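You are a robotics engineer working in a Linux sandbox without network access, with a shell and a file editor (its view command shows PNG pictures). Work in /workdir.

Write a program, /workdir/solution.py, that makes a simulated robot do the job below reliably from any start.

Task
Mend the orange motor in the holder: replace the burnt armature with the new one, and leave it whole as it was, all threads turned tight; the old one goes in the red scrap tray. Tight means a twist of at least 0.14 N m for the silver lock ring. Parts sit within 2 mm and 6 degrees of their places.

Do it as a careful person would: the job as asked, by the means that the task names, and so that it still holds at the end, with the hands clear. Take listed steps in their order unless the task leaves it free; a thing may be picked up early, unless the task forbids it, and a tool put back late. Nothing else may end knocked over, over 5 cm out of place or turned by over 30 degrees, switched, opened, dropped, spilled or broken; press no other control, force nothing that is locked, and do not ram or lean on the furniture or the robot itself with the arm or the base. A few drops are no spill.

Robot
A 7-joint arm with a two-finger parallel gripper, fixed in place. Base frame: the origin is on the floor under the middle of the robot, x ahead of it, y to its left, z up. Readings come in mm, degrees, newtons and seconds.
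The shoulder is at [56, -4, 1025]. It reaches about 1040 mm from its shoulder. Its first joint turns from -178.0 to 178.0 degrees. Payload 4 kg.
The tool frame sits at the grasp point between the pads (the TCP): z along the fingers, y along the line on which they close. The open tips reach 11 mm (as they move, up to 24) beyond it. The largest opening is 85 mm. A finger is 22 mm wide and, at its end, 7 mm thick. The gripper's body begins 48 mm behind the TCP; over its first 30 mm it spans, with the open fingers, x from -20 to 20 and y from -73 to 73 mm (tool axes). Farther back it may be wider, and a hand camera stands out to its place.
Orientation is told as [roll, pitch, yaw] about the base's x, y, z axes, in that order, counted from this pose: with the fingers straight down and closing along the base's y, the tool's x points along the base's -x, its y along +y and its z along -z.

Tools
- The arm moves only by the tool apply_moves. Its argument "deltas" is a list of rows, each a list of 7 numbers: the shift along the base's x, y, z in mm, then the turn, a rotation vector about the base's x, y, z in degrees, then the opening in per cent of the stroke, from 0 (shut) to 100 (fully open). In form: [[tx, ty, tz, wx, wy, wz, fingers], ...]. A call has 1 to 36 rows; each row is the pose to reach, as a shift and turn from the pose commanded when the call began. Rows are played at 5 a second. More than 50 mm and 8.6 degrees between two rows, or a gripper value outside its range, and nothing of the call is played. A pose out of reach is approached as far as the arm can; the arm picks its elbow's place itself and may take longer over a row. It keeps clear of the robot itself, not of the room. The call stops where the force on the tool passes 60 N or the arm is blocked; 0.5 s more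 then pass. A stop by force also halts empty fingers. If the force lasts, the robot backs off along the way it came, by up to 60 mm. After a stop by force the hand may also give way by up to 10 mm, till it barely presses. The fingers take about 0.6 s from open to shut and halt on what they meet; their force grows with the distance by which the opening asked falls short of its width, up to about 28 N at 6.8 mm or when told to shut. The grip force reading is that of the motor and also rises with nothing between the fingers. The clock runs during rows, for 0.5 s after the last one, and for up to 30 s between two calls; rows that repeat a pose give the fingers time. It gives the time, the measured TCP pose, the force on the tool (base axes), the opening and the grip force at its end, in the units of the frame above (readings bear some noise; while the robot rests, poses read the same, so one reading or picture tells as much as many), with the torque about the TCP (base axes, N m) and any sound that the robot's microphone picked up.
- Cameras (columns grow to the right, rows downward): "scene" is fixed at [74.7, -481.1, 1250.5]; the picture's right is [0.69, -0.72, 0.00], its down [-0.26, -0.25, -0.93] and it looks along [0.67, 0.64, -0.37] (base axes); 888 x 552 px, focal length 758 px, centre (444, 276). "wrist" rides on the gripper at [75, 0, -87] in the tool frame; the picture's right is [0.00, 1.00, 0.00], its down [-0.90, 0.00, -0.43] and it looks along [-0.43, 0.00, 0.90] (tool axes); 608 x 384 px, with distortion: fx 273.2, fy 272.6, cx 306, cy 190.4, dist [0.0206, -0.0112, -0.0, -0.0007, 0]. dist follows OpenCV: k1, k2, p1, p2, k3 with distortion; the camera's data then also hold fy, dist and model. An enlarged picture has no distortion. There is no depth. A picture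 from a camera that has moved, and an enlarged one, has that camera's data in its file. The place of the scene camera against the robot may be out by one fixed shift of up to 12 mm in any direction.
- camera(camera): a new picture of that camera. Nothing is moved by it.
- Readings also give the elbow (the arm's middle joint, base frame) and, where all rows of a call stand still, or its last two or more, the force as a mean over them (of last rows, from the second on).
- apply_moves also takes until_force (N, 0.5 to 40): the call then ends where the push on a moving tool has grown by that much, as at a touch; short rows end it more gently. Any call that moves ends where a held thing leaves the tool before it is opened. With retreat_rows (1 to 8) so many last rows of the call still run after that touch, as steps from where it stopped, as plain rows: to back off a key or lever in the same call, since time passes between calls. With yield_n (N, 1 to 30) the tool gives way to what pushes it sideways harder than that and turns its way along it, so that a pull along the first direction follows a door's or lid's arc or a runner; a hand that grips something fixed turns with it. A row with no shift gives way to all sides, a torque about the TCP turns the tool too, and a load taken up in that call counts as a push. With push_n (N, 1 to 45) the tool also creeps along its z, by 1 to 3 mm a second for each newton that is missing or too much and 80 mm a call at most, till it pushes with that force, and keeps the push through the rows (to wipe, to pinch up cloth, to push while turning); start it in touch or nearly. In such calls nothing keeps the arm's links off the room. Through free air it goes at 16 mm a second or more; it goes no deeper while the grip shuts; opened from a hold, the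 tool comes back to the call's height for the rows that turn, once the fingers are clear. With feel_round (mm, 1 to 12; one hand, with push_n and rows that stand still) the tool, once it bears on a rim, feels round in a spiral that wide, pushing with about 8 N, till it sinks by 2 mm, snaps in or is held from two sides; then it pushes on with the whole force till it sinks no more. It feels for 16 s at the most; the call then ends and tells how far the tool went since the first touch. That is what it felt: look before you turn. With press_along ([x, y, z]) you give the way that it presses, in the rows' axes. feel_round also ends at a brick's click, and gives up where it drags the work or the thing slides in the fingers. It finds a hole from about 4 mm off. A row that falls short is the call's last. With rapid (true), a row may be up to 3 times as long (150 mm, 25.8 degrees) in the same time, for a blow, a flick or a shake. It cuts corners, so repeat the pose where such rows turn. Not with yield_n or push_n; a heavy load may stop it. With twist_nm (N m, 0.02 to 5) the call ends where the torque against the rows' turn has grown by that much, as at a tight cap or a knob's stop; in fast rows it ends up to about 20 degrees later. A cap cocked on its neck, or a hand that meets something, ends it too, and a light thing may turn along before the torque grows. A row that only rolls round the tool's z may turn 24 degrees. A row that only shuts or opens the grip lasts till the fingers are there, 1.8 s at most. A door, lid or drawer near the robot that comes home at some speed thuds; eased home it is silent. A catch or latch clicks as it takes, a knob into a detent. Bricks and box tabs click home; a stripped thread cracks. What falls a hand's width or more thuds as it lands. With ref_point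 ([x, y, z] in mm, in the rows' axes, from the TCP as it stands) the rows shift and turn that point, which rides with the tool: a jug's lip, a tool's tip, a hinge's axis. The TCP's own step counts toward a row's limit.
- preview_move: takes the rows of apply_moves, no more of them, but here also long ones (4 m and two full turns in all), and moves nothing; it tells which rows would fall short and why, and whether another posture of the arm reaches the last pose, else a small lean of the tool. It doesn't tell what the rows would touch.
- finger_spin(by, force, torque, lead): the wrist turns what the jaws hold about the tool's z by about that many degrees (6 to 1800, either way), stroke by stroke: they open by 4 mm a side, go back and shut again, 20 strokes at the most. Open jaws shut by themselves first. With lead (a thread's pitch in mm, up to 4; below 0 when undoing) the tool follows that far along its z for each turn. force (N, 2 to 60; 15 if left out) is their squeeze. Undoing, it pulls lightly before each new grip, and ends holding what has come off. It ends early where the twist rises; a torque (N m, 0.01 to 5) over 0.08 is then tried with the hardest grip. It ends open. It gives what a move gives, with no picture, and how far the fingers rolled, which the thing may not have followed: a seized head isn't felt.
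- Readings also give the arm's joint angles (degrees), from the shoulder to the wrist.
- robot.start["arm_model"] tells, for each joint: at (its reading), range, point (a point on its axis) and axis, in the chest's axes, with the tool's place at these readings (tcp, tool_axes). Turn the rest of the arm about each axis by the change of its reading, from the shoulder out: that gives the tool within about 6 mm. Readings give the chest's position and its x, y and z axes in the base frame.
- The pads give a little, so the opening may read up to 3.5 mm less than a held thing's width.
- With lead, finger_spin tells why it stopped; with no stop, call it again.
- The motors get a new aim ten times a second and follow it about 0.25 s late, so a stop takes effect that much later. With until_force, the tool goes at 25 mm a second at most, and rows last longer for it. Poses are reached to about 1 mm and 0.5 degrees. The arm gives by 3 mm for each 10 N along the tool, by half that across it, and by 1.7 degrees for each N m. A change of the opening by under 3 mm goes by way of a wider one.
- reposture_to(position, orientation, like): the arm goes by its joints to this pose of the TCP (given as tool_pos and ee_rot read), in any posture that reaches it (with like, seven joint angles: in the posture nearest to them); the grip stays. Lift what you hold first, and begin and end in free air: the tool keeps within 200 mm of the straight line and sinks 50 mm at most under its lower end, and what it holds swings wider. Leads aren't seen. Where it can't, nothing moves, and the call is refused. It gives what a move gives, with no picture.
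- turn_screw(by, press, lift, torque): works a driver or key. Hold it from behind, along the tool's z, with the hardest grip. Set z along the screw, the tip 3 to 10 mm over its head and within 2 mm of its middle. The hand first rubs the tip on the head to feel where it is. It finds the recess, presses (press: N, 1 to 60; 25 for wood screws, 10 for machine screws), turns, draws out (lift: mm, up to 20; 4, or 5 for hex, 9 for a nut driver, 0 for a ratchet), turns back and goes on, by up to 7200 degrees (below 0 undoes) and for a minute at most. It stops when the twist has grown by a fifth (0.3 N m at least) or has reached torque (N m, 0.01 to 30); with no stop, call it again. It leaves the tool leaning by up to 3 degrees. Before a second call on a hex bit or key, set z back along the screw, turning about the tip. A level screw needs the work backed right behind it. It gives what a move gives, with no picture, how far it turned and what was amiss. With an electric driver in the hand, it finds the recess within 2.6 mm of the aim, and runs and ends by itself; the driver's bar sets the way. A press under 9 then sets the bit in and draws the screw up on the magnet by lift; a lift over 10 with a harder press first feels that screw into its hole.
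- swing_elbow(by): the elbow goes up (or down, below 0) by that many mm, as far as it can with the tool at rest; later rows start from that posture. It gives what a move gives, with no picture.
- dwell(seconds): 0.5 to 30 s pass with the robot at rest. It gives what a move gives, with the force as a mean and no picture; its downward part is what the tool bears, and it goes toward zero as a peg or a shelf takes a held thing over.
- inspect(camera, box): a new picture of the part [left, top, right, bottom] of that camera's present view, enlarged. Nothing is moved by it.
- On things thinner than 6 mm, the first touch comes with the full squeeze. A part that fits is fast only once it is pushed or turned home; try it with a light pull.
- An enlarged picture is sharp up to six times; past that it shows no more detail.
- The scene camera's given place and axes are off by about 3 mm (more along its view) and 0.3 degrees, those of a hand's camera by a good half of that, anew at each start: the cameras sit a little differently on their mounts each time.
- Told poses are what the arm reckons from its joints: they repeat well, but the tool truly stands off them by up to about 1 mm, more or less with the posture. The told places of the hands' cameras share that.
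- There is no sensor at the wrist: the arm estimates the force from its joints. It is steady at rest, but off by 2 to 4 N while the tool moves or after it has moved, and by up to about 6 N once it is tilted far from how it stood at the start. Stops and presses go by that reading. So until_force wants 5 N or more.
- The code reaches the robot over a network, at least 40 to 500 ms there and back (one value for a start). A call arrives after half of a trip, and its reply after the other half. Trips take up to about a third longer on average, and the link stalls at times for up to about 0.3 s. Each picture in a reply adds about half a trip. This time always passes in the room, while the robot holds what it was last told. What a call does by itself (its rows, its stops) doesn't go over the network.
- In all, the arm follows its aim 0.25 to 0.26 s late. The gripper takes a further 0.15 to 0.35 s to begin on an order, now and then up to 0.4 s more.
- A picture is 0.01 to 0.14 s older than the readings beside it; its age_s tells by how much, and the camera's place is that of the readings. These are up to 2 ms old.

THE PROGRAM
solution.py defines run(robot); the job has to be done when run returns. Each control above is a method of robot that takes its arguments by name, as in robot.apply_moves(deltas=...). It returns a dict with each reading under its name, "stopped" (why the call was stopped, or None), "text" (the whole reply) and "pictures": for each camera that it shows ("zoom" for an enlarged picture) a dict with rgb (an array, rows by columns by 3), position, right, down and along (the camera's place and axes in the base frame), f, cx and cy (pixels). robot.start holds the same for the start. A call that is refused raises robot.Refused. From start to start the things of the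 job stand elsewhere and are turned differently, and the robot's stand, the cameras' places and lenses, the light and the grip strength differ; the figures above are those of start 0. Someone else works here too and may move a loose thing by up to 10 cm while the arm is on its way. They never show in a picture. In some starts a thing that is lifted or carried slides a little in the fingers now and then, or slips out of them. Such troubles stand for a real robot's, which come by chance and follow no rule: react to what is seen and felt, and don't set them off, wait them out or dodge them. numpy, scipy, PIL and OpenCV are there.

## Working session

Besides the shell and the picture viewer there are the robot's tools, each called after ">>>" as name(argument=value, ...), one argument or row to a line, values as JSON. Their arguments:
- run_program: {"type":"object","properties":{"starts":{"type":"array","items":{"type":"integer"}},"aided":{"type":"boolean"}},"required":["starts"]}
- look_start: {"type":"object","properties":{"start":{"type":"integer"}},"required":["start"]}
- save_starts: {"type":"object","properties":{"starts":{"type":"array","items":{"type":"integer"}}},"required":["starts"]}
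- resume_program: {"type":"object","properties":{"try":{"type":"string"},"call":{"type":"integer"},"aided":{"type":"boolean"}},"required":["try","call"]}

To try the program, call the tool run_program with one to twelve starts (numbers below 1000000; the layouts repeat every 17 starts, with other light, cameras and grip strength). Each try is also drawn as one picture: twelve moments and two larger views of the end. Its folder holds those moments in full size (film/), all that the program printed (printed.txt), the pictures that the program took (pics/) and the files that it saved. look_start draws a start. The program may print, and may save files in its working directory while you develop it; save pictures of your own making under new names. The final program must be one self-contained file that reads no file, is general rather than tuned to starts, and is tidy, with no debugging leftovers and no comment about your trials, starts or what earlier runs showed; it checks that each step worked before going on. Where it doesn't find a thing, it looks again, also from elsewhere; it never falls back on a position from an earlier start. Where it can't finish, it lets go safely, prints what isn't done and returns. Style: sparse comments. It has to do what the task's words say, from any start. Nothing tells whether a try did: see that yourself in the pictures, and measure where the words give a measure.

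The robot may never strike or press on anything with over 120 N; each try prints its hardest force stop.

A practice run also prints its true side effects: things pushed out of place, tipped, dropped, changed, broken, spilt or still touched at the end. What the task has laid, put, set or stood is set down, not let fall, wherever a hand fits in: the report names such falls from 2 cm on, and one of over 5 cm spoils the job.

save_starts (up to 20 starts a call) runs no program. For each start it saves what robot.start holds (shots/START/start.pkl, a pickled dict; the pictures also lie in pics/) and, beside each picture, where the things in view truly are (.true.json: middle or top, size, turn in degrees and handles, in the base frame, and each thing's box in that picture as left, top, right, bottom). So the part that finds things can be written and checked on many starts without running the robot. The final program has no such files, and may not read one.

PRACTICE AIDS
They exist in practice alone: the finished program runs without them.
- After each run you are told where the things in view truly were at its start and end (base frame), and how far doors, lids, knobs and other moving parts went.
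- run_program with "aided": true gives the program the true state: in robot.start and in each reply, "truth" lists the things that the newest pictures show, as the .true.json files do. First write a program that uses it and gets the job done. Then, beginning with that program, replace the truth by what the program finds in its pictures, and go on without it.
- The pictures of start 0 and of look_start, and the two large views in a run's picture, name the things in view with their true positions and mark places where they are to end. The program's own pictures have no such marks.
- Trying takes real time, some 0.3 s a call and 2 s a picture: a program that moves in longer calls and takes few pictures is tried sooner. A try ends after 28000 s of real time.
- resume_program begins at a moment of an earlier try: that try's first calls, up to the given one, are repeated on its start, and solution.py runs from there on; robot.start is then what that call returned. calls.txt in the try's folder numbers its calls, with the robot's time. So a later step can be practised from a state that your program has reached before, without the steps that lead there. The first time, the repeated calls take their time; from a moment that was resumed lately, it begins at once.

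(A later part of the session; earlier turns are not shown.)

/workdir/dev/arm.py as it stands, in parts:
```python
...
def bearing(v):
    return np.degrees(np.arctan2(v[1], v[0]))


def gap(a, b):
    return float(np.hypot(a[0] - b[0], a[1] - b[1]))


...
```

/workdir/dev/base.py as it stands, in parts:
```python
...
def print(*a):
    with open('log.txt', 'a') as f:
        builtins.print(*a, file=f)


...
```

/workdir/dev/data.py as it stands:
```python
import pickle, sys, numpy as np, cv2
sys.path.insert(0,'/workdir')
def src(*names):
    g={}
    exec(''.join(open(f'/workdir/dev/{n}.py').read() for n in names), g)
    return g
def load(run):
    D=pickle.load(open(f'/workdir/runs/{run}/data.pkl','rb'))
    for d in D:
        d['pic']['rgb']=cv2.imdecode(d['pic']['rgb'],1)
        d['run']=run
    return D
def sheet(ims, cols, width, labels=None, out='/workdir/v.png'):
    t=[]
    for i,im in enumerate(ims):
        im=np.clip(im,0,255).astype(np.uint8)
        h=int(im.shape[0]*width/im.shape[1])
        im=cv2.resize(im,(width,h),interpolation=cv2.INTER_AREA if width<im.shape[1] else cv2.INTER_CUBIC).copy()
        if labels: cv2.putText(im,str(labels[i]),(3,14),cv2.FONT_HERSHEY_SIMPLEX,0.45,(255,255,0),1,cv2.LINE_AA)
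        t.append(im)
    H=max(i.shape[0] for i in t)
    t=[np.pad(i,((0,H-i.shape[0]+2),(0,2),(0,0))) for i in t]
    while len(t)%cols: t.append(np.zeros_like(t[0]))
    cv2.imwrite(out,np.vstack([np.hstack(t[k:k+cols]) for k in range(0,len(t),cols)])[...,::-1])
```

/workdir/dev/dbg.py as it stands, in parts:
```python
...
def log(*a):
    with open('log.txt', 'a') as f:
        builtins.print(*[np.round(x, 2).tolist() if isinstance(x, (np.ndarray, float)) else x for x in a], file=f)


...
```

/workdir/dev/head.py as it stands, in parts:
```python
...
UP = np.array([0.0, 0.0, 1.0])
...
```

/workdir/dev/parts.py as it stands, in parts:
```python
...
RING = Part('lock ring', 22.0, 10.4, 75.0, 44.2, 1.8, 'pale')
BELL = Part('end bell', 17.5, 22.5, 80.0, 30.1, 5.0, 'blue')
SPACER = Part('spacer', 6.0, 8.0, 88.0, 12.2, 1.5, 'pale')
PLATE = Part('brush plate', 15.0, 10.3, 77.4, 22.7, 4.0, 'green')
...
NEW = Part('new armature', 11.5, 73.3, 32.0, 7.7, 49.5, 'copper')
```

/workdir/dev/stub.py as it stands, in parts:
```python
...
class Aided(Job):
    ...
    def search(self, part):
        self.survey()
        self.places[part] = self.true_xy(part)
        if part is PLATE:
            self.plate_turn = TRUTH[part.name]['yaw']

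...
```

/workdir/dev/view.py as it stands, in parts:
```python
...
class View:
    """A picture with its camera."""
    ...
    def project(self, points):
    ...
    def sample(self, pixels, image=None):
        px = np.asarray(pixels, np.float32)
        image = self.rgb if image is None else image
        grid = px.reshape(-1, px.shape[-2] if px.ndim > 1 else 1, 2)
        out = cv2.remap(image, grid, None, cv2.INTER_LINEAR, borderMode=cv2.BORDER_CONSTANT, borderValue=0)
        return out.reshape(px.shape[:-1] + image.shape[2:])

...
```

```bash
cd /workdir; for r in runs/015_*; do echo "== $r"; grep -E "SLID|CAL|Error|Trouble|Slipped|END" $r/log.txt | cut -c1-260; grep -E "!!" $r/log.txt | grep -v TOUCH | grep -v finger_spin | sed -E 's/pos=.*q7=[-0-9.]*//' | cut -c1-260; grep -E "search" $r/log.txt | head -1 | cut -c1-80; done
```

```text
== runs/015_start1
CAL [0.31, -0.33] 760.07 [-0.73, -1.84, 0.29, -0.31, -0.05, 0.07]
== runs/015_start10
CAL [0.03, 0.17] 759.87 [1.74, -1.35, -1.34, 0.02, -0.08, 0.17]
== runs/015_start11
CAL [-0.45, -0.31] 759.47 [0.95, 0.21, 1.98, 0.11, 0.12, -0.01]
196 t=456.1 apply_moves move<rise<overlook<survey<search<take_from_bench pos=[59
== runs/015_start13
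CAL [0.25, 0.05] 759.67 [-0.66, -1.28, -1.86, 0.1, -0.02, 0.23]
    raise Trouble(f'no room on the bench for the {part.name}')
<run_path>.Trouble: no room on the bench for the brush plate
END {'new armature': ([571.0, 348.0, 802.0], 0), 'end bell': ([609.0, 405.0, 771.0], 0), 'lock ring': ([497.0, 415.0, 765.0], 0), 'block': ([571.0, 348.0, 770.0], 0), 'tray': ([700.0, 304.0, 772.0], 0), 'leaflet': ([308.0, 718.0, 893.0], 0), 'burnt armature': 
16 t=21.3 apply_moves move<travel<calibrate<calibrate  !! out of reach, approached as far as the arm can: row 1 (row 1: joint 4 at its end (1 is at the shoulder); short by 5.0 mm and 0.0 degrees)
91 t=279.4 apply_moves move<overlook<survey  !! heard: thud, thud MOVED brush plate [342.0, 208.0, 6.0] yaw -179.0 tilt 144
== runs/015_start14
CAL [0.74, 0.41] 760.07 [0.72, 1.55, -1.61, -0.02, 0.05, 0.07]
    raise Slipped
<run_path>.Slipped
END {'new armature': ([663.0, -37.0, 802.0], 0), 'end bell': ([580.0, 5.0, 851.0], 0), 'lock ring': ([538.0, -138.0, 782.0], 90), 'leaflet': ([583.0, 374.0, 893.0], 0), 'block': ([663.0, -37.0, 770.0], 0), 'tray': ([560.0, -230.0, 772.0], 0), 'burnt armature':
42 t=172.1 apply_moves move<travel<park  !! heard: thud | stopped in row 16: the held thing left the tool; the commanded pose is now the measured one HELD lock ring [-105.6, -9.7, 122.9] tilt 90
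== runs/015_start2
CAL [-0.38, -0.27] 759.97 [-0.42, -0.77, 0.47, -0.15, -0.08, 0.11]
== runs/015_start3
CAL [0.08, 0.93] 760.57 [-1.18, -0.27, 2.41, -0.06, -0.02, 0.16]
SLID lock ring [-0.33, -0.0, 1.9] {'name': 'silver lock ring', 'centre': [720.0, -44.0, 886.0], 'size': [44.0, 44.0, 10.0], 'yaw': 89.0, 'tilt': 0, 'foot_top_z': [881.0, 891.0]}
== runs/015_start4
CAL [0.77, -0.12] 759.67 [0.66, 1.29, 0.59, 0.21, -0.03, -0.07]
SLID end bell [-0.36, -0.0, 3.32] {'name': 'blue end bell', 'centre': [520.0, -442.0, 887.0], 'size': [35.0, 35.0, 22.0], 'yaw': 115.0, 'tilt': 0, 'foot_top_z': [876.0, 899.0]}
SLID lock ring [1.51, 0.0, -1.03] {'name': 'silver lock ring', 'centre': [521.0, -443.0, 887.0], 'size': [44.0, 44.0, 10.0], 'yaw': -8.0, 'tilt': 0, 'foot_top_z': [881.0, 892.0]}
== runs/015_start6
CAL [-0.28, -0.07] 760.47 [-1.13, -0.56, -0.42, 0.04, 0.12, -0.02]
== runs/015_start7
CAL [-0.69, 0.64] 760.07 [-0.6, 1.1, 2.24, -0.04, -0.06, -0.28]
== runs/015_start8
CAL [0.18, 0.16] 759.77 [-0.44, 1.32, 2.28, 0.21, -0.05, 0.11]
SLID lock ring [0.59, -0.0, 1.8] {'name': 'silver lock ring', 'centre': [730.0, 16.0, 885.0], 'size': [44.0, 44.0, 10.0], 'yaw': 114.0, 'tilt': 1, 'foot_top_z': [879.0, 890.0]}
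== runs/015_start9
CAL [0.29, 0.53] 760.07 [-1.62, -0.29, -1.37, -0.11, 0.0, 0.12]
```

```bash
cd /workdir; sed -n '36,52p' runs/015_start14/log.txt | cut -c1-420; echo; sed -n '80,95p' runs/015_start13/log.txt | cut -c1-300; python3 -c "
import sys; sys.path.insert(0,'dev')
from data import *
D=load('015_start14'); E=load('015_start13')
ims=[d['pic']['rgb'] for d in D[-4:]]+[E[2]['pic']['rgb'],E[3]['pic']['rgb']]
sheet(ims,2,800)
"
```

```text
34 t=51.2 apply_moves move<rise<travel<grip_ring<undo_ring pos=[510.7, -64.0, 906.1] rot=[-0.2, 0.2, -179.0] F=[0.8, -0.2, -0.9] w=0.0 q7=-0.7
35 t=53.1 apply_moves move<travel<grip_ring<undo_ring pos=[580.6, 5.5, 905.0] rot=[0.0, -0.1, -179.1] F=[0.9, -0.1, 0.5] w=64.8 q7=-9.1
36 t=54.5 apply_moves move<travel<grip_ring<undo_ring pos=[580.9, 5.6, 895.1] rot=[0.0, -0.1, -179.1] F=[0.5, -0.3, 1.7] w=64.8 q7=-9.3
37 t= inspect zoom<measure_standing<grip_ring<undo_ring
38 t=57.3 apply_moves move<grip_ring<undo_ring pos=[580.7, 5.0, 858.6] rot=[0.0, -0.1, -179.1] F=[0.6, -0.5, 1.5] w=64.8 q7=-9.9
39 t=128.4 finger_spin undo_ring pos=[579.9, 5.5, 861.5] rot=[-0.5, 0.1, 21.2] F=[0.9, 1.1, 0.6] w=65.2 q7=166.6 !! fingers rolled: -741.0 | strokes: 6 MOVED lock ring [580.0, 5.0, 842.0] yaw -73.0 tilt 0
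40 t=165.2 finger_spin undo_ring pos=[579.9, 5.0, 867.9] rot=[-0.3, -0.1, 21.3] F=[1.1, -0.6, -1.2] w=43.6 q7=168.5 !! fingers rolled: -360.0 | strokes: 3 | stopped: it has come off its thread and is still held MOVED lock ring [580.0, 5.0, 844.0] yaw -74.0 tilt 0
41 t=168.2 apply_moves move<undo_ring pos=[580.9, 5.4, 905.4] rot=[0.1, 0.0, 21.3] F=[1.6, 0.0, -0.8] w=43.6 q7=170.8 HELD lock ring [0.1, -0.4, 23.4] tilt 1
42 t=172.1 apply_moves move<travel<park pos=[538.3, -31.9, 904.9] rot=[-0.1, 0.0, -84.8] F=[1.7, -0.5, 0.6] w=1.6 q7=83.0 !! heard: thud | stopped in row 16: the held thing left the tool; the commanded pose is now the measured one HELD lock ring [-105.6, -9.7, 122.9] tilt 90
Traceback (most recent call last):
  File "solution.py", line 902, in run
    job.mend()
    ~~~~~~~~^^
  File "solution.py", line 771, in mend
    self.park(RING)
    ~~~~~~~~~^^^^^^
  File "solution.py", line 683, in park

78 t=256.1 apply_moves let_go<park pos=[458.6, 454.2, 785.4] rot=[-0.1, 0.0, 165.0] F=[-0.5, -0.1, -0.7] w=25.6 q7=-57.5
79 t=258.0 apply_moves move<let_go<park pos=[458.4, 454.0, 799.7] rot=[-0.1, 0.0, 165.0] F=[0.3, -0.3, -0.3] w=25.6 q7=-57.7
80 t=260.5 apply_moves move<rise<travel<take_from_motor pos=[459.1, 453.9, 905.3] rot=[-0.1, 0.0, 165.0] F=[-0.3, -0.2, 0.5] w=25.6 q7=-58.7
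81 t=263.3 apply_moves move<travel<take_from_motor pos=[548.6, 483.5, 904.6] rot=[-0.1, 0.1, -135.3] F=[0.5, 0.5, -1.2] w=38.8 q7=-0.2
82 t=264.8 apply_moves move<travel<take_from_motor pos=[548.7, 483.6, 894.5] rot=[-0.1, 0.1, -135.3] F=[0.5, 0.7, -0.7] w=38.8 q7=-0.3
83 t= inspect zoom<measure_standing<take_from_motor
84 t=266.2 apply_moves move<take_from_motor pos=[548.7, 483.6, 894.5] rot=[-0.1, 0.1, -135.3] F=[0.4, 0.9, -0.7] w=38.8 q7=-0.3
85 t=267.9 apply_moves move<take_from_motor pos=[548.4, 484.1, 872.7] rot=[-0.1, 0.1, -135.3] F=[0.8, -0.2, -0.1] w=38.8 q7=-0.4
86 t=269.7 apply_moves close_on<take_from_motor pos=[548.8, 484.2, 864.7] rot=[-0.1, 0.1, -135.3] F=[0.3, -0.5, -0.4] w=38.8 q7=-0.4
87 t=271.6 apply_moves close_on<take_from_motor pos=[548.8, 484.4, 865.0] rot=[0.2, -0.2, -135.3] F=[0.2, -0.1, 0.0] w=22.8 q7=-0.5
88 t=274.0 apply_moves move<rise<take_from_motor pos=[548.6, 484.1, 906.7] rot=[0.2, -0.3, -135.3] F=[-0.1, 0.2, -0.9] w=22.8 q7=-0.4 HELD brush plate [-0.4, -0.4, 22.7] tilt 0
Traceback (most recent call last):
  File "solution.py", line 902, in run
    job.mend()
    ~~~~~~~~^^
  File "solution.py", line 774, in mend
```

View /workdir/v.png

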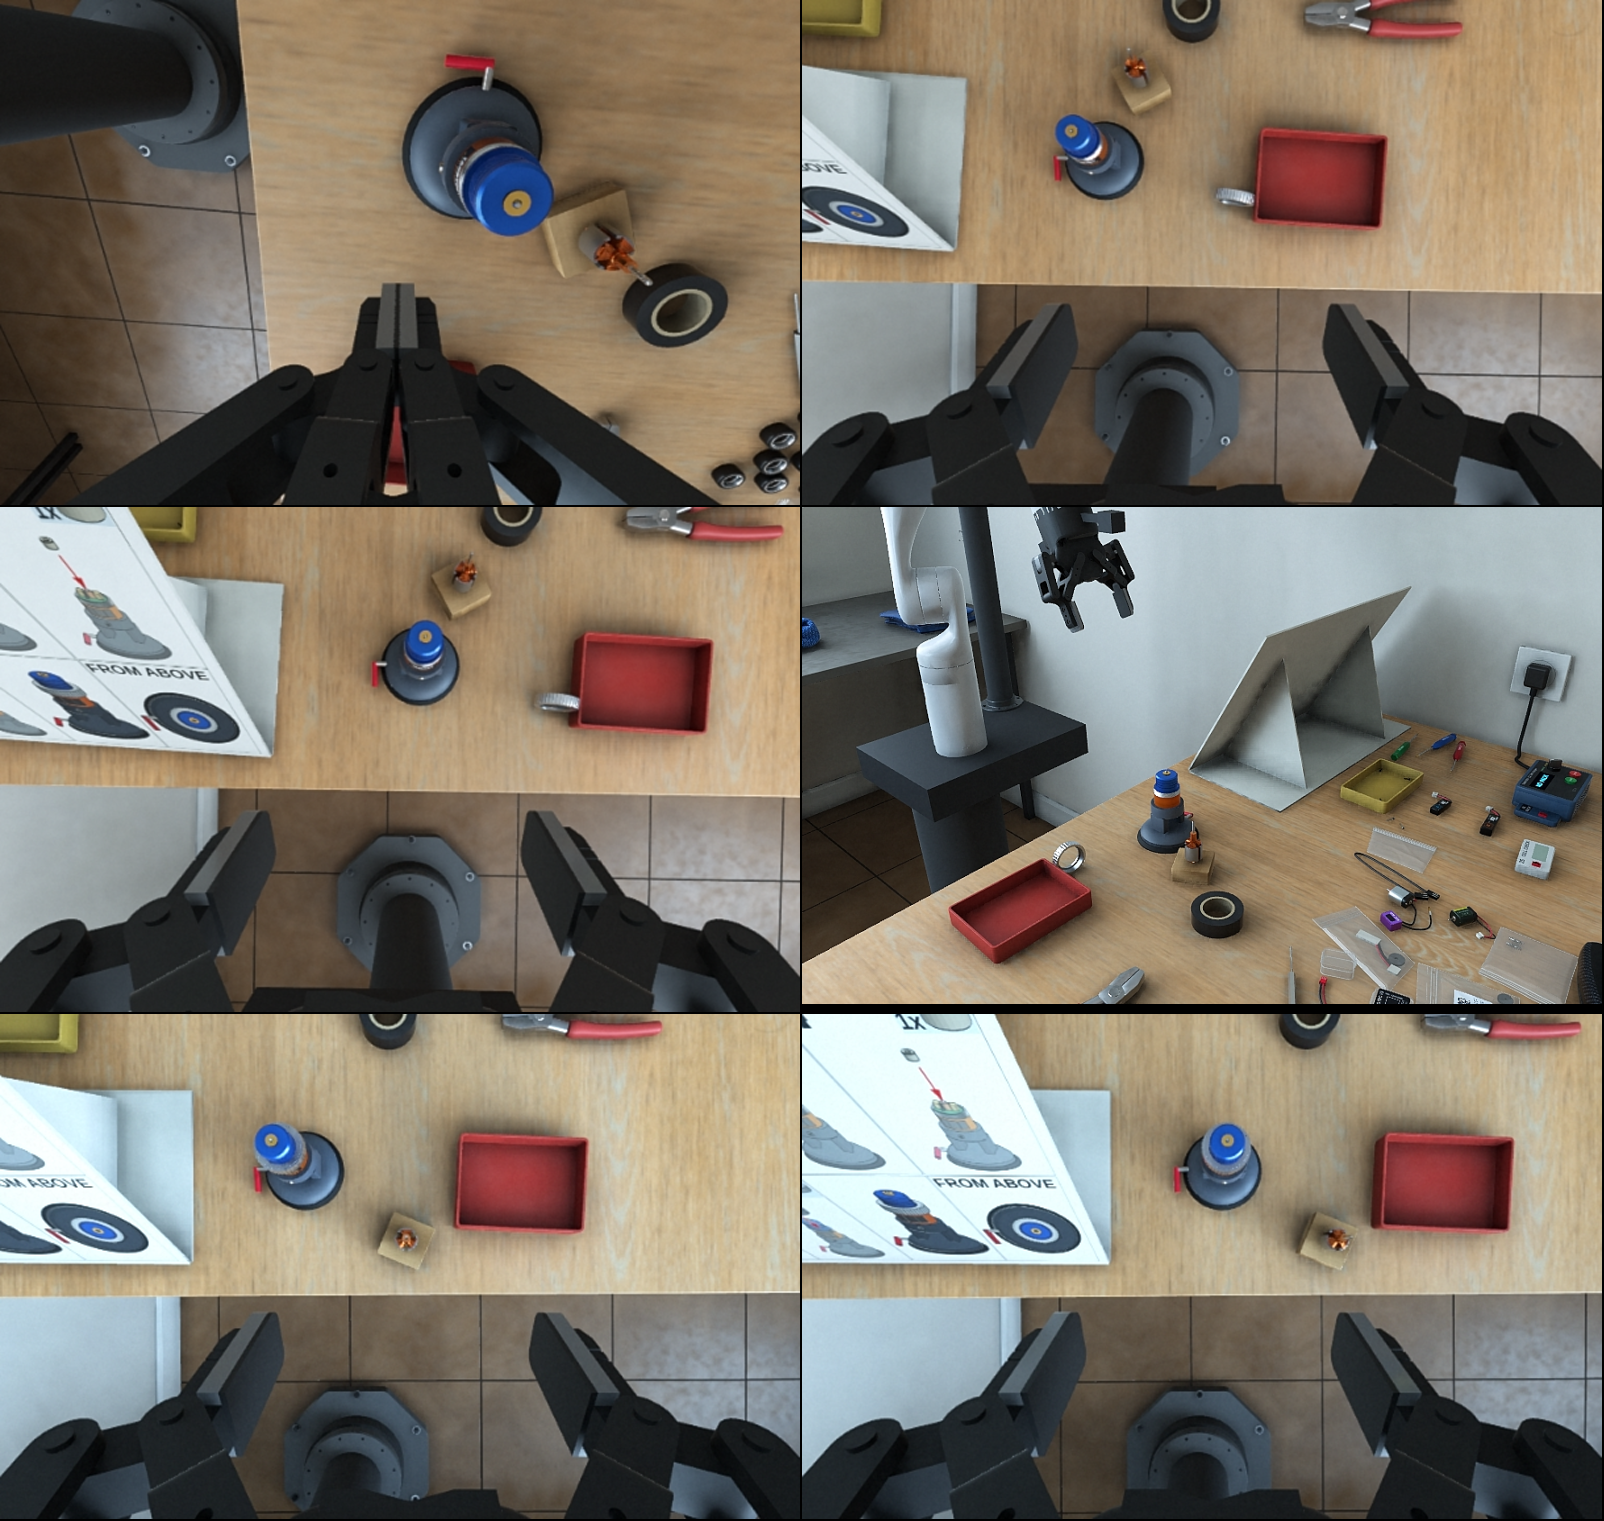

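```bash
cd /workdir
cat > dev/slides.py <<'EOF'
import re,sys,glob,ast
import numpy as np
for f in sorted(sum([glob.glob(f'/workdir/runs/{p}*/log.txt') for p in sys.argv[1:]],[])):
    print('==',f.split('/')[-2])
    seq=[];cur=None
    for l in open(f):
        m=re.search(r'HELD (.*?) (\[.*?\]) tilt (\d+)',l)
        if m:
            n=int(l.split()[0])
            if cur is None or cur[0]!=m[1] or n-cur[2]>7:
                cur=[m[1],[],n]; seq.append(cur)
            cur[1].append((n,ast.literal_eval(m[2]),int(m[3]),l.split()[3],re.search(r'w=([\d.]+)',l)[1])); cur[2]=n
    for name,pts,_ in seq:
        pts=[p for p in pts if p[3]!='scrap']
        z=np.array([p[1][2] for p in pts]);x=np.array([p[1][0] for p in pts])
        if np.ptp(z)>1.8 or np.ptp(x)>1.9 or (name=='lock ring' and pts[0][0]<60):
            print(' ',name,pts[0][0],'z',z.tolist(),'x',x.tolist(),'tilt',[p[2] for p in pts],'w',pts[0][4],pts[-1][4])
EOF
python3 dev/slides.py 014 015; for r in runs/015_*; do grep -E "finger_spin" $r/log.txt | sed -E 's/rot=.*w=/w=/; s/MOVED lock ring//; s/q7=[-0-9.]*//; s/fingers rolled//; s/\| stopped: it has come off its thread and is still held/OFF/; s/\| stopped: the twist at the wrist rose to the torque asked for/TQ/; s/finger_spin//' | cut -c1-150; echo; done | head -50
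```

```text
== 014_start15
  lock ring 41 z [17.9, 17.9, 18.5, 17.9, 18.2] x [-1.0, 0.1, -0.4, 0.3, -0.1] tilt [1, 1, 1, 1, 0] w 43.9 43.9
== 014_start5
  lock ring 46 z [18.5, 18.1, 18.3, 18.2, 18.6] x [-0.2, -1.0, -0.1, 0.0, -0.8] tilt [0, 1, 1, 1, 0] w 44.1 44.1
  lock ring 205 z [18.3, 18.1, 20.0, 20.6, 21.1] x [-0.3, 0.3, -0.4, 0.1, -0.4] tilt [0, 0, 0, 0, 0] w 44.1 43.8
== 015_start1
  lock ring 43 z [18.2, 19.0, 18.9, 19.1, 19.2, 19.1, 18.9] x [0.6, 0.5, -0.2, 0.0, -0.2, 0.6, -0.3] tilt [0, 0, 0, 0, 0, 0, 0] w 44.2 44.2
== 015_start10
  lock ring 40 z [19.4, 19.1, 19.1, 19.4, 19.3] x [0.9, 0.1, 0.0, -0.2, -0.4] tilt [1, 1, 1, 1, 0] w 44.1 44.1
== 015_start11
  lock ring 41 z [19.1, 18.8, 18.6, 18.8, 19.3] x [-0.1, 0.1, 0.5, 0.5, 0.4] tilt [0, 0, 0, 0, 0] w 43.9 43.9
  brush plate 88 z [21.8, 24.1, 23.2, 23.7] x [0.5, -0.3, 0.0, 0.1] tilt [0, 0, 0, 0] w 22.8 22.8
  brush plate 145 z [22.3, 21.9, 23.5, 24.0, 23.5] x [0.0, -0.3, -0.3, 0.4, 0.4] tilt [0, 0, 0, 0, 0] w 22.8 22.8
== 015_start13
  lock ring 41 z [19.2, 19.2, 19.3, 19.1, 19.4] x [-0.9, -0.2, -0.4, -0.3, -1.1] tilt [1, 1, 1, 1, 1] w 44.0 44.0
== 015_start14
  lock ring 41 z [23.4, 122.9] x [0.1, -105.6] tilt [1, 90] w 43.6 1.6
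== 015_start2
  lock ring 43 z [18.7, 18.9, 18.5, 19.2, 19.0] x [0.2, -0.2, 0.2, -0.6, -0.9] tilt [1, 1, 1, 1, 0] w 43.7 43.7
== 015_start3
  lock ring 41 z [20.2, 19.6, 20.0, 20.5, 20.4] x [0.3, 0.1, -0.4, -0.7, 0.0] tilt [0, 0, 0, 0, 0] w 44.1 44.1
== 015_start4
  lock ring 44 z [17.6, 17.0, 17.1, 17.9, 17.9] x [0.0, -0.4, -0.3, -0.4, -0.4] tilt [0, 0, 0, 0, 0] w 44.1 44.1
== 015_start6
  lock ring 41 z [18.7, 18.4, 18.4, 20.8, 21.0] x [0.5, -0.6, -0.5, -0.6, -0.3] tilt [0, 0, 0, 0, 0] w 44.2 44.2
== 015_start7
  lock ring 41 z [18.9, 19.1, 18.5, 19.3, 19.3] x [-0.1, 0.1, -0.4, 0.4, -0.3] tilt [0, 1, 1, 1, 0] w 43.9 43.9
== 015_start8
  lock ring 45 z [19.7, 20.1, 20.0, 19.9, 19.9, 20.4] x [0.5, 0.4, 0.5, 0.3, 0.2, 0.0] tilt [0, 0, 1, 1, 1, 0] w 44.0 44.0
== 015_start9
  lock ring 41 z [17.6, 17.9, 18.7, 18.3, 18.3] x [0.0, -0.1, 0.1, -0.3, -0.2] tilt [0, 0, 0, 0, 0] w 43.9 43.9
41 t=134.9  undo_ring pos=[580.1, 5.4, 860.6] w=65.3  !! : -741.0 | strokes: 6  [580.0, 5.0, 842.0] yaw -70.0 tilt 0
42 t=172.0  undo_ring pos=[579.7, 5.3, 867.7] w=44.2  !! : -360.0 | strokes: 3 OFF  [580.0, 5.0, 849.0] yaw -71.0 tilt 0
219 t=574.8  tighten_ring pos=[580.0, 5.0, 858.5] w=65.3  !! : 920.0 | strokes: 6  [580.0, 5.0, 841.0] yaw -113.0 tilt 0
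220 t=615.5  tighten_ring pos=[580.0, 5.2, 857.8] w=65.3  !! : 244.0 | strokes: 4 TQ
221 t=625.9  tighten_ring pos=[580.2, 5.4, 857.8] w=65.9  !! : 90.0 | strokes: 2

38 t=127.7  undo_ring pos=[378.5, -442.2, 860.8] w=65.1  !! : -730.0 | strokes: 5  [378.0, -442.0, 842.0] yaw -126.0 tilt 0
39 t=164.5  undo_ring pos=[378.4, -442.3, 867.6] w=44.1  !! : -360.0 | strokes: 3 OFF  [378.0, -442.0, 848.0] yaw -126.0 tilt 0
216 t=589.4  tighten_ring pos=[378.6, -441.7, 858.5] w=64.7  !! : 920.0 | strokes: 6  [378.0, -442.0, 841.0] yaw -176.0 tilt 0
217 t=630.6  tighten_ring pos=[378.7, -442.2, 858.3] w=64.7  !! : 244.0 | strokes: 4 TQ
218 t=643.9  tighten_ring pos=[378.5, -442.7, 858.6] w=64.7  !! : 1.0 | strokes: 2 TQ

39 t=129.1  undo_ring pos=[680.1, 4.9, 860.3] w=65.2  !! : -721.0 | strokes: 6  [680.0, 5.0, 842.0] yaw -88.0 tilt 0
40 t=165.9  undo_ring pos=[680.2, 4.7, 867.1] w=43.9  !! : -360.0 | strokes: 3 OFF  [680.0, 5.0, 848.0] yaw -88.0 tilt 0
224 t=569.1  tighten_ring pos=[680.6, 5.2, 857.7] w=65.2  !! : 900.0 | strokes: 6  [680.0, 5.0, 841.0] yaw -153.0 tilt 0
225 t=609.9  tighten_ring pos=[680.3, 5.0, 858.2] w=66.0  !! : 270.0 | strokes: 4 TQ
226 t=627.7  tighten_ring pos=[679.5, 4.9, 858.0] w=66.0  !! : 90.0 | strokes: 3

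39 t=123.2  undo_ring pos=[547.8, 484.0, 861.0] w=64.8  !! : -710.0 | strokes: 5  [548.0, 484.0, 842.0] yaw -55.0 tilt 0
40 t=177.5  undo_ring pos=[547.5, 483.1, 868.4] w=44.0  !! : -540.0 | strokes: 4 OFF  [548.0, 484.0, 849.0] yaw 125.0 tilt 1

39 t=128.4  undo_ring pos=[579.9, 5.5, 861.5] w=65.2  !! : -741.0 | strokes: 6  [580.0, 5.0, 842.0] yaw -73.0 tilt 0
40 t=165.2  undo_ring pos=[579.9, 5.0, 867.9] w=43.6  !! : -360.0 | strokes: 3 OFF  [580.0, 5.0, 844.0] yaw -74.0 tilt 0

41 t=135.4  undo_ring pos=[580.0, 105.3, 860.7] w=65.1  !! : -740.0 | strokes: 5  [580.0, 105.0, 842.0] yaw -73.0 tilt 0
42 t=172.3  undo_ring pos=[579.5, 105.0, 867.3] w=43.7  !! : -360.0 | strokes: 3 OFF  [580.0, 105.0, 848.0] yaw -73.0 tilt 0
219 t=604.8  tighten_ring pos=[580.1, 105.3, 857.9] w=65.1  !! : 920.0 | strokes: 6  [580.0, 105.0, 841.0] yaw -111.0 tilt 0
220 t=678.9  tighten_ring pos=[579.7, 105.1, 858.3] w=65.1  !! : 476.0 | strokes: 7
221 t=745.0  tighten_ring pos=[578.0, 105.4, 859.7] w=65.1  !! : 760.0 | strokes: 5
222 t=789.4  tighten_ring pos=[580.0, 105.6, 861.0] w=65.1  !! : 223.0 | strokes: 4 TQ
223 t=802.2  tighten_ring pos=[580.1, 105.3, 860.9] w=65.1  !! : 1.0 | strokes: 2 TQ

39 t=132.7  undo_ring pos=[630.0, 5.8, 861.7] w=65.2  !! : -731.0 | strokes: 6  [630.0, 5.0, 842.0] yaw -80.0 tilt 0
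40 t=170.4  undo_ring pos=[630.0, 5.1, 868.3] w=44.1  !! : -360.0 | strokes: 3 OFF  [630.0, 5.0, 848.0] yaw -81.0 tilt 0
218 t=571.2  tighten_ring pos=[630.5, 6.0, 859.3] w=64.8  !! : 910.0 | strokes: 6  [630.0, 5.0, 841.0] yaw -112.0 tilt 0
219 t=612.6  tighten_ring pos=[629.7, 5.9, 859.9] w=64.8  !! : 245.0 | strokes: 4 TQ
220 t=625.5  tighten_ring pos=[629.6, 6.0, 860.2] w=64.8  !! : 1.0 | strokes: 2 TQ

42 t=135.1  undo_ring pos=[520.1, -441.8, 860.3] w=66.5  !! : -721.0 | strokes: 6  [520.0, -442.0, 842.0] yaw -136.0 tilt 0
43 t=189.4  undo_ring pos=[519.1, -442.3, 867.1] w=44.1  !! : -540.0 | strokes: 4 OFF  [519.0, -443.0, 849.0] yaw 44.0 tilt 0
220 t=598.7  tighten_ring pos=[520.2, -442.0, 857.0] w=66.5  !! : 900.0 | strokes: 6  [520.0, -442.0, 841.0] yaw 172.0 tilt 0
221 t=639.8  tighten_ring pos=[520.1, -441.2, 856.4] w=66.1  !! : 270.0 | strokes: 4 TQ
222 t=652.7  tighten_ring pos=[519.9, -441.8, 856.5] w=65.1  !! : 2.0 | strokes: 2 TQ

39 t=124.2  undo_ring pos=[630.7, -45.0, 861.2] w=65.3  !! : -730.0 | strokes: 5  [630.0, -45.0, 842.0] yaw -80.0 tilt 0
40 t=161.9  undo_ring pos=[630.4, -45.1, 867.2] w=44.2  !! : -360.0 | strokes: 3 OFF  [630.0, -45.0, 849.0] yaw -80.0 tilt 0
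217 t=559.6  tighten_ring pos=[630.0, -45.0, 859.1] w=65.9  !! : 910.0 | strokes: 6  [630.0, -45.0, 841.0] yaw -99.0 tilt 0
218 t=601.4  tighten_ring pos=[630.4, -45.5, 858.6] w=65.9  !! : 245.0 | strokes: 4 TQ
219 t=617.2  tighten_ring pos=[629.9, -45.1, 859.1] w=65.3  !! : 33.0 | strokes: 2 TQ
```

```bash
cd /workdir; python3 -c "
import sys; sys.path.insert(0,'dev')
from data import *
ims=[];lab=[]
for r in ['015_start2','015_start4','015_start7','015_start10']:
    D=load(r)
    for d in D:
        if 'measure_standing<take_from_bench' in d['where'] and d['tag'][0]=='new armature' or d['held']=='new armature':
            ims.append(d['pic']['rgb']); lab.append(r+' '+str(d['n']))
sheet(ims,3,600,lab)
"
```

```text
(no output)
```

View /workdir/v.png

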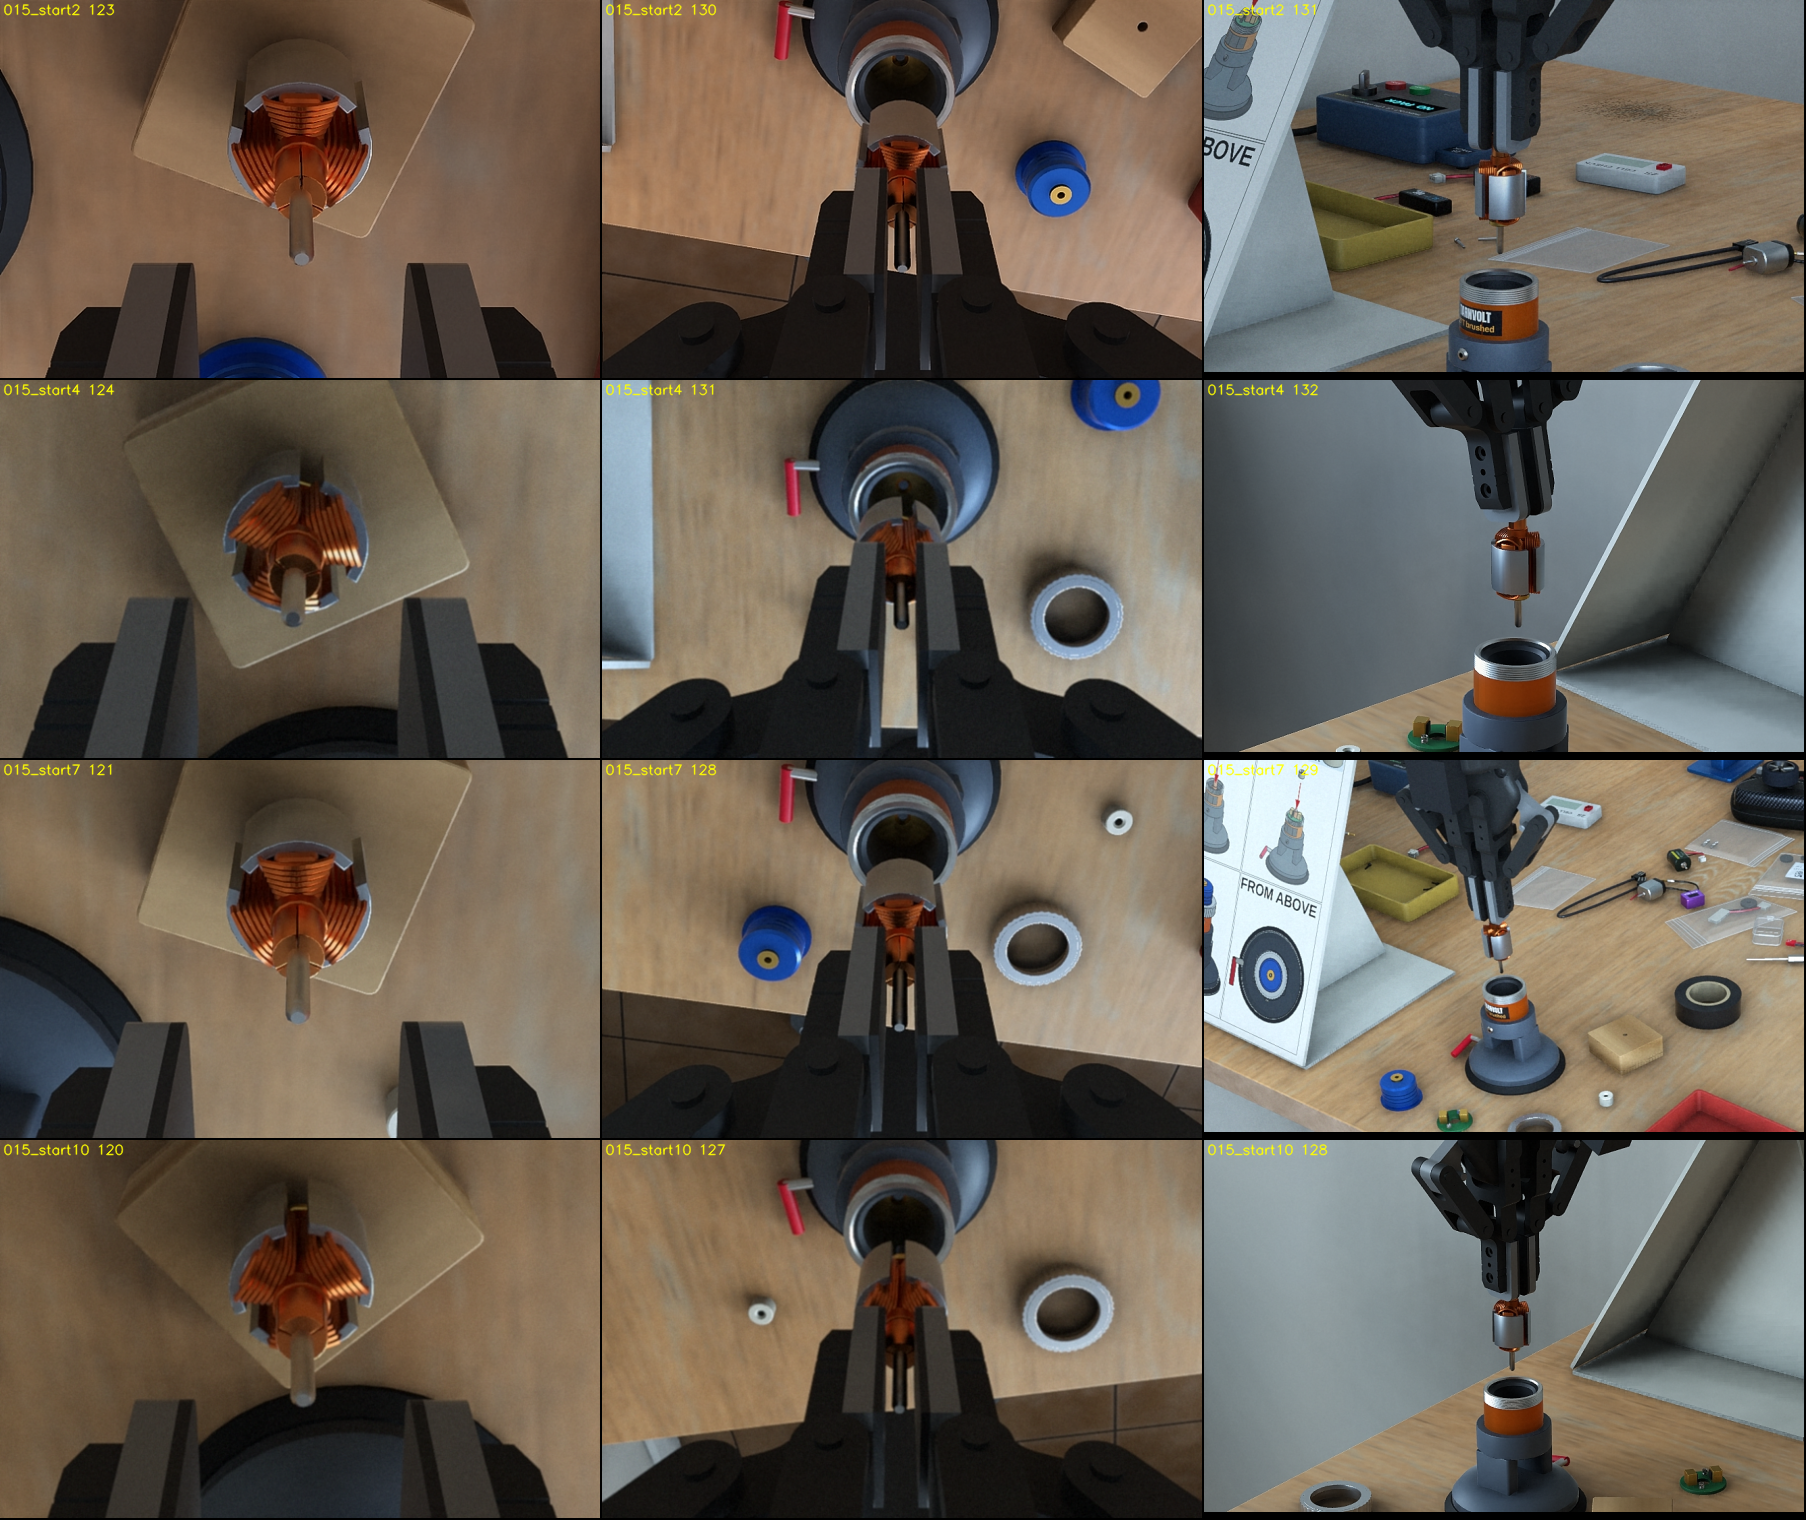

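```bash
cd /workdir; grep -nE "MOVED" runs/015_start11/log.txt | grep -vE "finger_spin" | sed -E 's/rot=.*q7=[-0-9.]*//; s/apply_moves//' | cut -c1-200 | tail -12; echo; sed -n '190,203p' runs/015_start11/log.txt | sed -E 's/rot=.*q7=[-0-9.]*//; s/apply_moves//' | cut -c1-160; echo; for r in runs/015_start{1,2,3,4,6,7,8,9,10}; do echo $r; grep -E "MOVED" $r/log.txt | grep -vE "finger_spin|let_go|^0 |scrap|find_motor" | sed -E 's/rot=.*q7=[-0-9.]*//; s/apply_moves//' | cut -c1-200; done
```

```text
1:0 t=0.0 start  pos=[459.4, 17.7, 1096.0]  MOVED new armature [731.0, -75.0, 802.0] yaw -83.0 tilt 0 MOVED end bell [680.0, 5.0, 851.0] yaw -90.0 tilt 0 MOVED lock ring [680.0, 5.0, 840.0] yaw -90.0 
2:1 t=5.1  move<overlook<find_motor pos=[519.6, 3.2, 1061.3]  MOVED tray [660.0, -230.0, 772.0] yaw -93.0 tilt 0
9:8 t=12.8  move<overlook<survey pos=[545.8, 22.6, 1051.7]  MOVED leaflet [689.0, 393.0, 893.0] yaw -89.0 tilt 0
12:11 t= inspect zoom<calibrate<calibrate MOVED burnt armature [680.0, 5.0, 829.0] yaw -90.0 tilt 0
14:13 t= inspect zoom<calibrate<calibrate MOVED spacer [680.0, 5.0, 852.0] yaw -90.0 tilt 0
61:59 t= camera look<spot_is_bare<park MOVED brush plate [680.0, 5.0, 843.0] yaw -90.0 tilt 0
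115:113 t=311.8  scrap pos=[660.0, -198.0, 798.9]  MOVED burnt armature [657.0, -224.0, 775.0] yaw 176.0 tilt 90
196:194 t=453.4  move<take_from_bench pos=[599.6, -65.1, 805.4]  MOVED lock ring [610.0, -113.0, 765.0] yaw 92.0 tilt 0

188 t=445.9  move<let_go<fit_in pos=[679.4, 4.8, 893.3] 
189 t=447.3  move<travel<fit_in pos=[679.5, 4.7, 894.1] 
190 t= inspect zoom<measure_standing<fit_in
191 t=448.5  move<rise<travel<take_from_bench pos=[679.4, 4.9, 904.3] 
192 t=450.5  move<travel<take_from_bench pos=[599.6, -65.3, 904.7] 
193 t= inspect zoom<still_there<take_from_bench
194 t=453.4  move<take_from_bench pos=[599.6, -65.1, 805.4]  MOVED lock ring [610.0, -113.0, 765.0] yaw 92.0 tilt 0
195 t= inspect zoom<measure_standing<take_from_bench
196 t=456.1  move<rise<overlook<survey<search<take_from_bench pos=[599.8, -65.4, 904.8] 
197 t=458.2  move<overlook<survey<search<take_from_bench pos=[550.8, -107.3, 1051.5] 
198 t= camera look<overlook<survey<search<take_from_bench
199 t=460.4  move<overlook<survey<search<take_from_bench pos=[549.3, 23.1, 1050.9] 
200 t= camera look<overlook<survey<search<take_from_bench
201 t=464.6  move<travel<take_from_bench pos=[609.6, -113.3, 904.2] 

runs/015_start1
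11 t= inspect zoom<calibrate<calibrate MOVED burnt armature [580.0, 5.0, 829.0] yaw -90.0 tilt 0
13 t= inspect zoom<calibrate<calibrate MOVED spacer [580.0, 5.0, 852.0] yaw -90.0 tilt 0
63 t= camera look<spot_is_bare<park MOVED brush plate [580.0, 5.0, 843.0] yaw -90.0 tilt 0
runs/015_start2
8 t=14.7  move<overlook<survey pos=[446.2, 97.0, 1052.1]  MOVED leaflet [584.0, 442.0, 893.0] yaw -89.0 tilt 0
11 t= inspect zoom<calibrate<calibrate MOVED burnt armature [580.0, 105.0, 829.0] yaw -90.0 tilt 0
13 t= inspect zoom<calibrate<calibrate MOVED spacer [580.0, 105.0, 852.0] yaw -90.0 tilt 0
61 t= camera look<spot_is_bare<park MOVED brush plate [580.0, 105.0, 843.0] yaw -90.0 tilt 0
runs/015_start3
11 t= inspect zoom<calibrate<calibrate MOVED burnt armature [630.0, 5.0, 829.0] yaw -90.0 tilt 0
13 t= inspect zoom<calibrate<calibrate MOVED spacer [630.0, 5.0, 852.0] yaw -90.0 tilt 0
68 t= inspect zoom<measure_standing<take_from_motor MOVED brush plate [630.0, 5.0, 843.0] yaw -90.0 tilt 0
runs/015_start4
10 t= inspect zoom<calibrate<calibrate MOVED burnt armature [520.0, -442.0, 829.0] yaw -135.0 tilt 0
12 t= inspect zoom<calibrate<calibrate MOVED spacer [520.0, -442.0, 852.0] yaw -135.0 tilt 0
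62 t= camera look<spot_is_bare<park MOVED brush plate [520.0, -442.0, 843.0] yaw -135.0 tilt 0
runs/015_start6
11 t= inspect zoom<calibrate<calibrate MOVED burnt armature [630.0, -45.0, 829.0] yaw -90.0 tilt 0
13 t= inspect zoom<calibrate<calibrate MOVED spacer [630.0, -45.0, 852.0] yaw -90.0 tilt 0
59 t= camera look<spot_is_bare<park MOVED brush plate [630.0, -45.0, 843.0] yaw -90.0 tilt 0
runs/015_start7
11 t= inspect zoom<calibrate<calibrate MOVED burnt armature [680.0, 105.0, 829.0] yaw -90.0 tilt 0
13 t= inspect zoom<calibrate<calibrate MOVED spacer [680.0, 105.0, 852.0] yaw -90.0 tilt 0
59 t= camera look<spot_is_bare<park MOVED brush plate [680.0, 105.0, 843.0] yaw -90.0 tilt 0
runs/015_start8
11 t= inspect zoom<calibrate<calibrate MOVED burnt armature [630.0, 5.0, 829.0] yaw -90.0 tilt 0
13 t= inspect zoom<calibrate<calibrate MOVED spacer [630.0, 5.0, 852.0] yaw -90.0 tilt 0
64 t= camera look<spot_is_bare<park MOVED brush plate [630.0, 5.0, 843.0] yaw -90.0 tilt 0
runs/015_start9
11 t= inspect zoom<calibrate<calibrate MOVED burnt armature [630.0, 5.0, 829.0] yaw -90.0 tilt 0
13 t= inspect zoom<calibrate<calibrate MOVED spacer [630.0, 5.0, 852.0] yaw -90.0 tilt 0
59 t= camera look<spot_is_bare<park MOVED brush plate [630.0, 5.0, 843.0] yaw -90.0 tilt 0
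runs/015_start10
10 t= inspect zoom<calibrate<calibrate MOVED burnt armature [378.0, -442.0, 829.0] yaw -135.0 tilt 0
12 t= inspect zoom<calibrate<calibrate MOVED spacer [378.0, -442.0, 852.0] yaw -135.0 tilt 0
58 t= camera look<spot_is_bare<park MOVED brush plate [378.0, -442.0, 843.0] yaw -135.0 tilt 0
```

```bash
cd /workdir; cat > dev/edges.py <<'EOF'


class Edges:
    """How strongly, and which way, the colours change at each pixel of a view."""

    def __init__(self, view, blur):
        self.view = view
        shade = cv2.GaussianBlur(np.log(view.rgb + 12), (0, 0), blur)
        dy, dx = (g * blur for g in np.gradient(shade, axis=(0, 1)))
        size = np.sqrt((dx * dx + dy * dy).mean(-1)) + 1e-6
        self.field = np.dstack([(dx * dx - dy * dy).mean(-1), 2 * (dx * dy).mean(-1)]) / (size * (size + 0.025))[..., None]

    def match(self, points, along):
        """For points of an outline and the way it runs there: near 1 on such an edge, near 0 elsewhere."""
        pixels = self.view.project(points)
        t = self.view.project(points + 0.1 * along) - pixels
        t /= np.linalg.norm(t, axis=-1, keepdims=True) + 1e-9
        f = self.view.sample(pixels, self.field)
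        return f[..., 0] * (t[..., 1] ** 2 - t[..., 0] ** 2) - f[..., 1] * 2 * t[..., 0] * t[..., 1]
EOF
cat > dev/t_geo.py <<'EOF'
import sys; sys.path.insert(0,'/workdir/dev')
from data import *
import glob
g=src('head','arm','view','fit','parts','edges'); globals().update(g)
import matplotlib; matplotlib.use('Agg'); import matplotlib.pyplot as plt
runs=[r.split('/')[-1] for r in sorted(glob.glob('/workdir/runs/015*'))]
DS=[load(r) for r in runs]
fig,ax=plt.subplots(5,3,figsize=(18,17))
for row,(part,where,rmax) in enumerate([(RING,'take_from_bench',24),(BELL,'take_from_bench',19),(SPACER,'take_from_bench',7.5),(PLATE,'take_from_bench',17),(NEW,'take_from_bench',13)]):
    rs=np.arange(0.5,rmax,0.1); hs=np.arange(-2,part.height+3,0.2 if part is not NEW else 0.4)
    acc=np.zeros((3,len(hs),len(rs)));n=0
    for D in DS:
        for d in D:
            if d['where'].startswith('zoom<measure_standing<'+where) and d['tag'][0]==part.name:
                foot=d['tag'][1].copy()
                if gap(foot,d['truth'][part.name]['centre'])>4: continue
                v=View(d['pic'],d['mount'],d['gains']); E=Edges(v,1.3)
                front=bearing(v.eye-foot)
                for k,(a0,a1) in enumerate([(-60,60),(120,240),(60,120)]):
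                    a=np.radians(front+np.linspace(a0,a1,16))
                    if k==2: a=np.concatenate([a[::2],a[::2]+np.pi])
                    o=np.stack([np.cos(a),np.sin(a),0*a],-1); t=np.stack([-np.sin(a),np.cos(a),0*a],-1)
                    P=foot+rs[None,:,None,None]*o+hs[:,None,None,None]*UP
                    acc[k]+=E.match(P,t).mean(-1)
                n+=1
    tot=acc.mean(0)/n
    ax[row,0].imshow(tot,origin='lower',extent=[rs[0],rs[-1],hs[0],hs[-1]],aspect='auto');ax[row,0].set_title(part.name+' all %d'%n)
    for k in (0,1): ax[row,k+1].imshow(acc[k]/n,origin='lower',extent=[rs[0],rs[-1],hs[0],hs[-1]],aspect='auto');ax[row,k+1].set_title(['near','far'][k])
plt.tight_layout();plt.savefig('/workdir/v.png',dpi=85)
EOF
python3 dev/t_geo.py
```

```text
Traceback (most recent call last):
  File "/workdir/dev/t_geo.py", line 5, in <module>
    import matplotlib; matplotlib.use('Agg'); import matplotlib.pyplot as plt
    ^^^^^^^^^^^^^^^^^
ModuleNotFoundError: No module named 'matplotlib'
```

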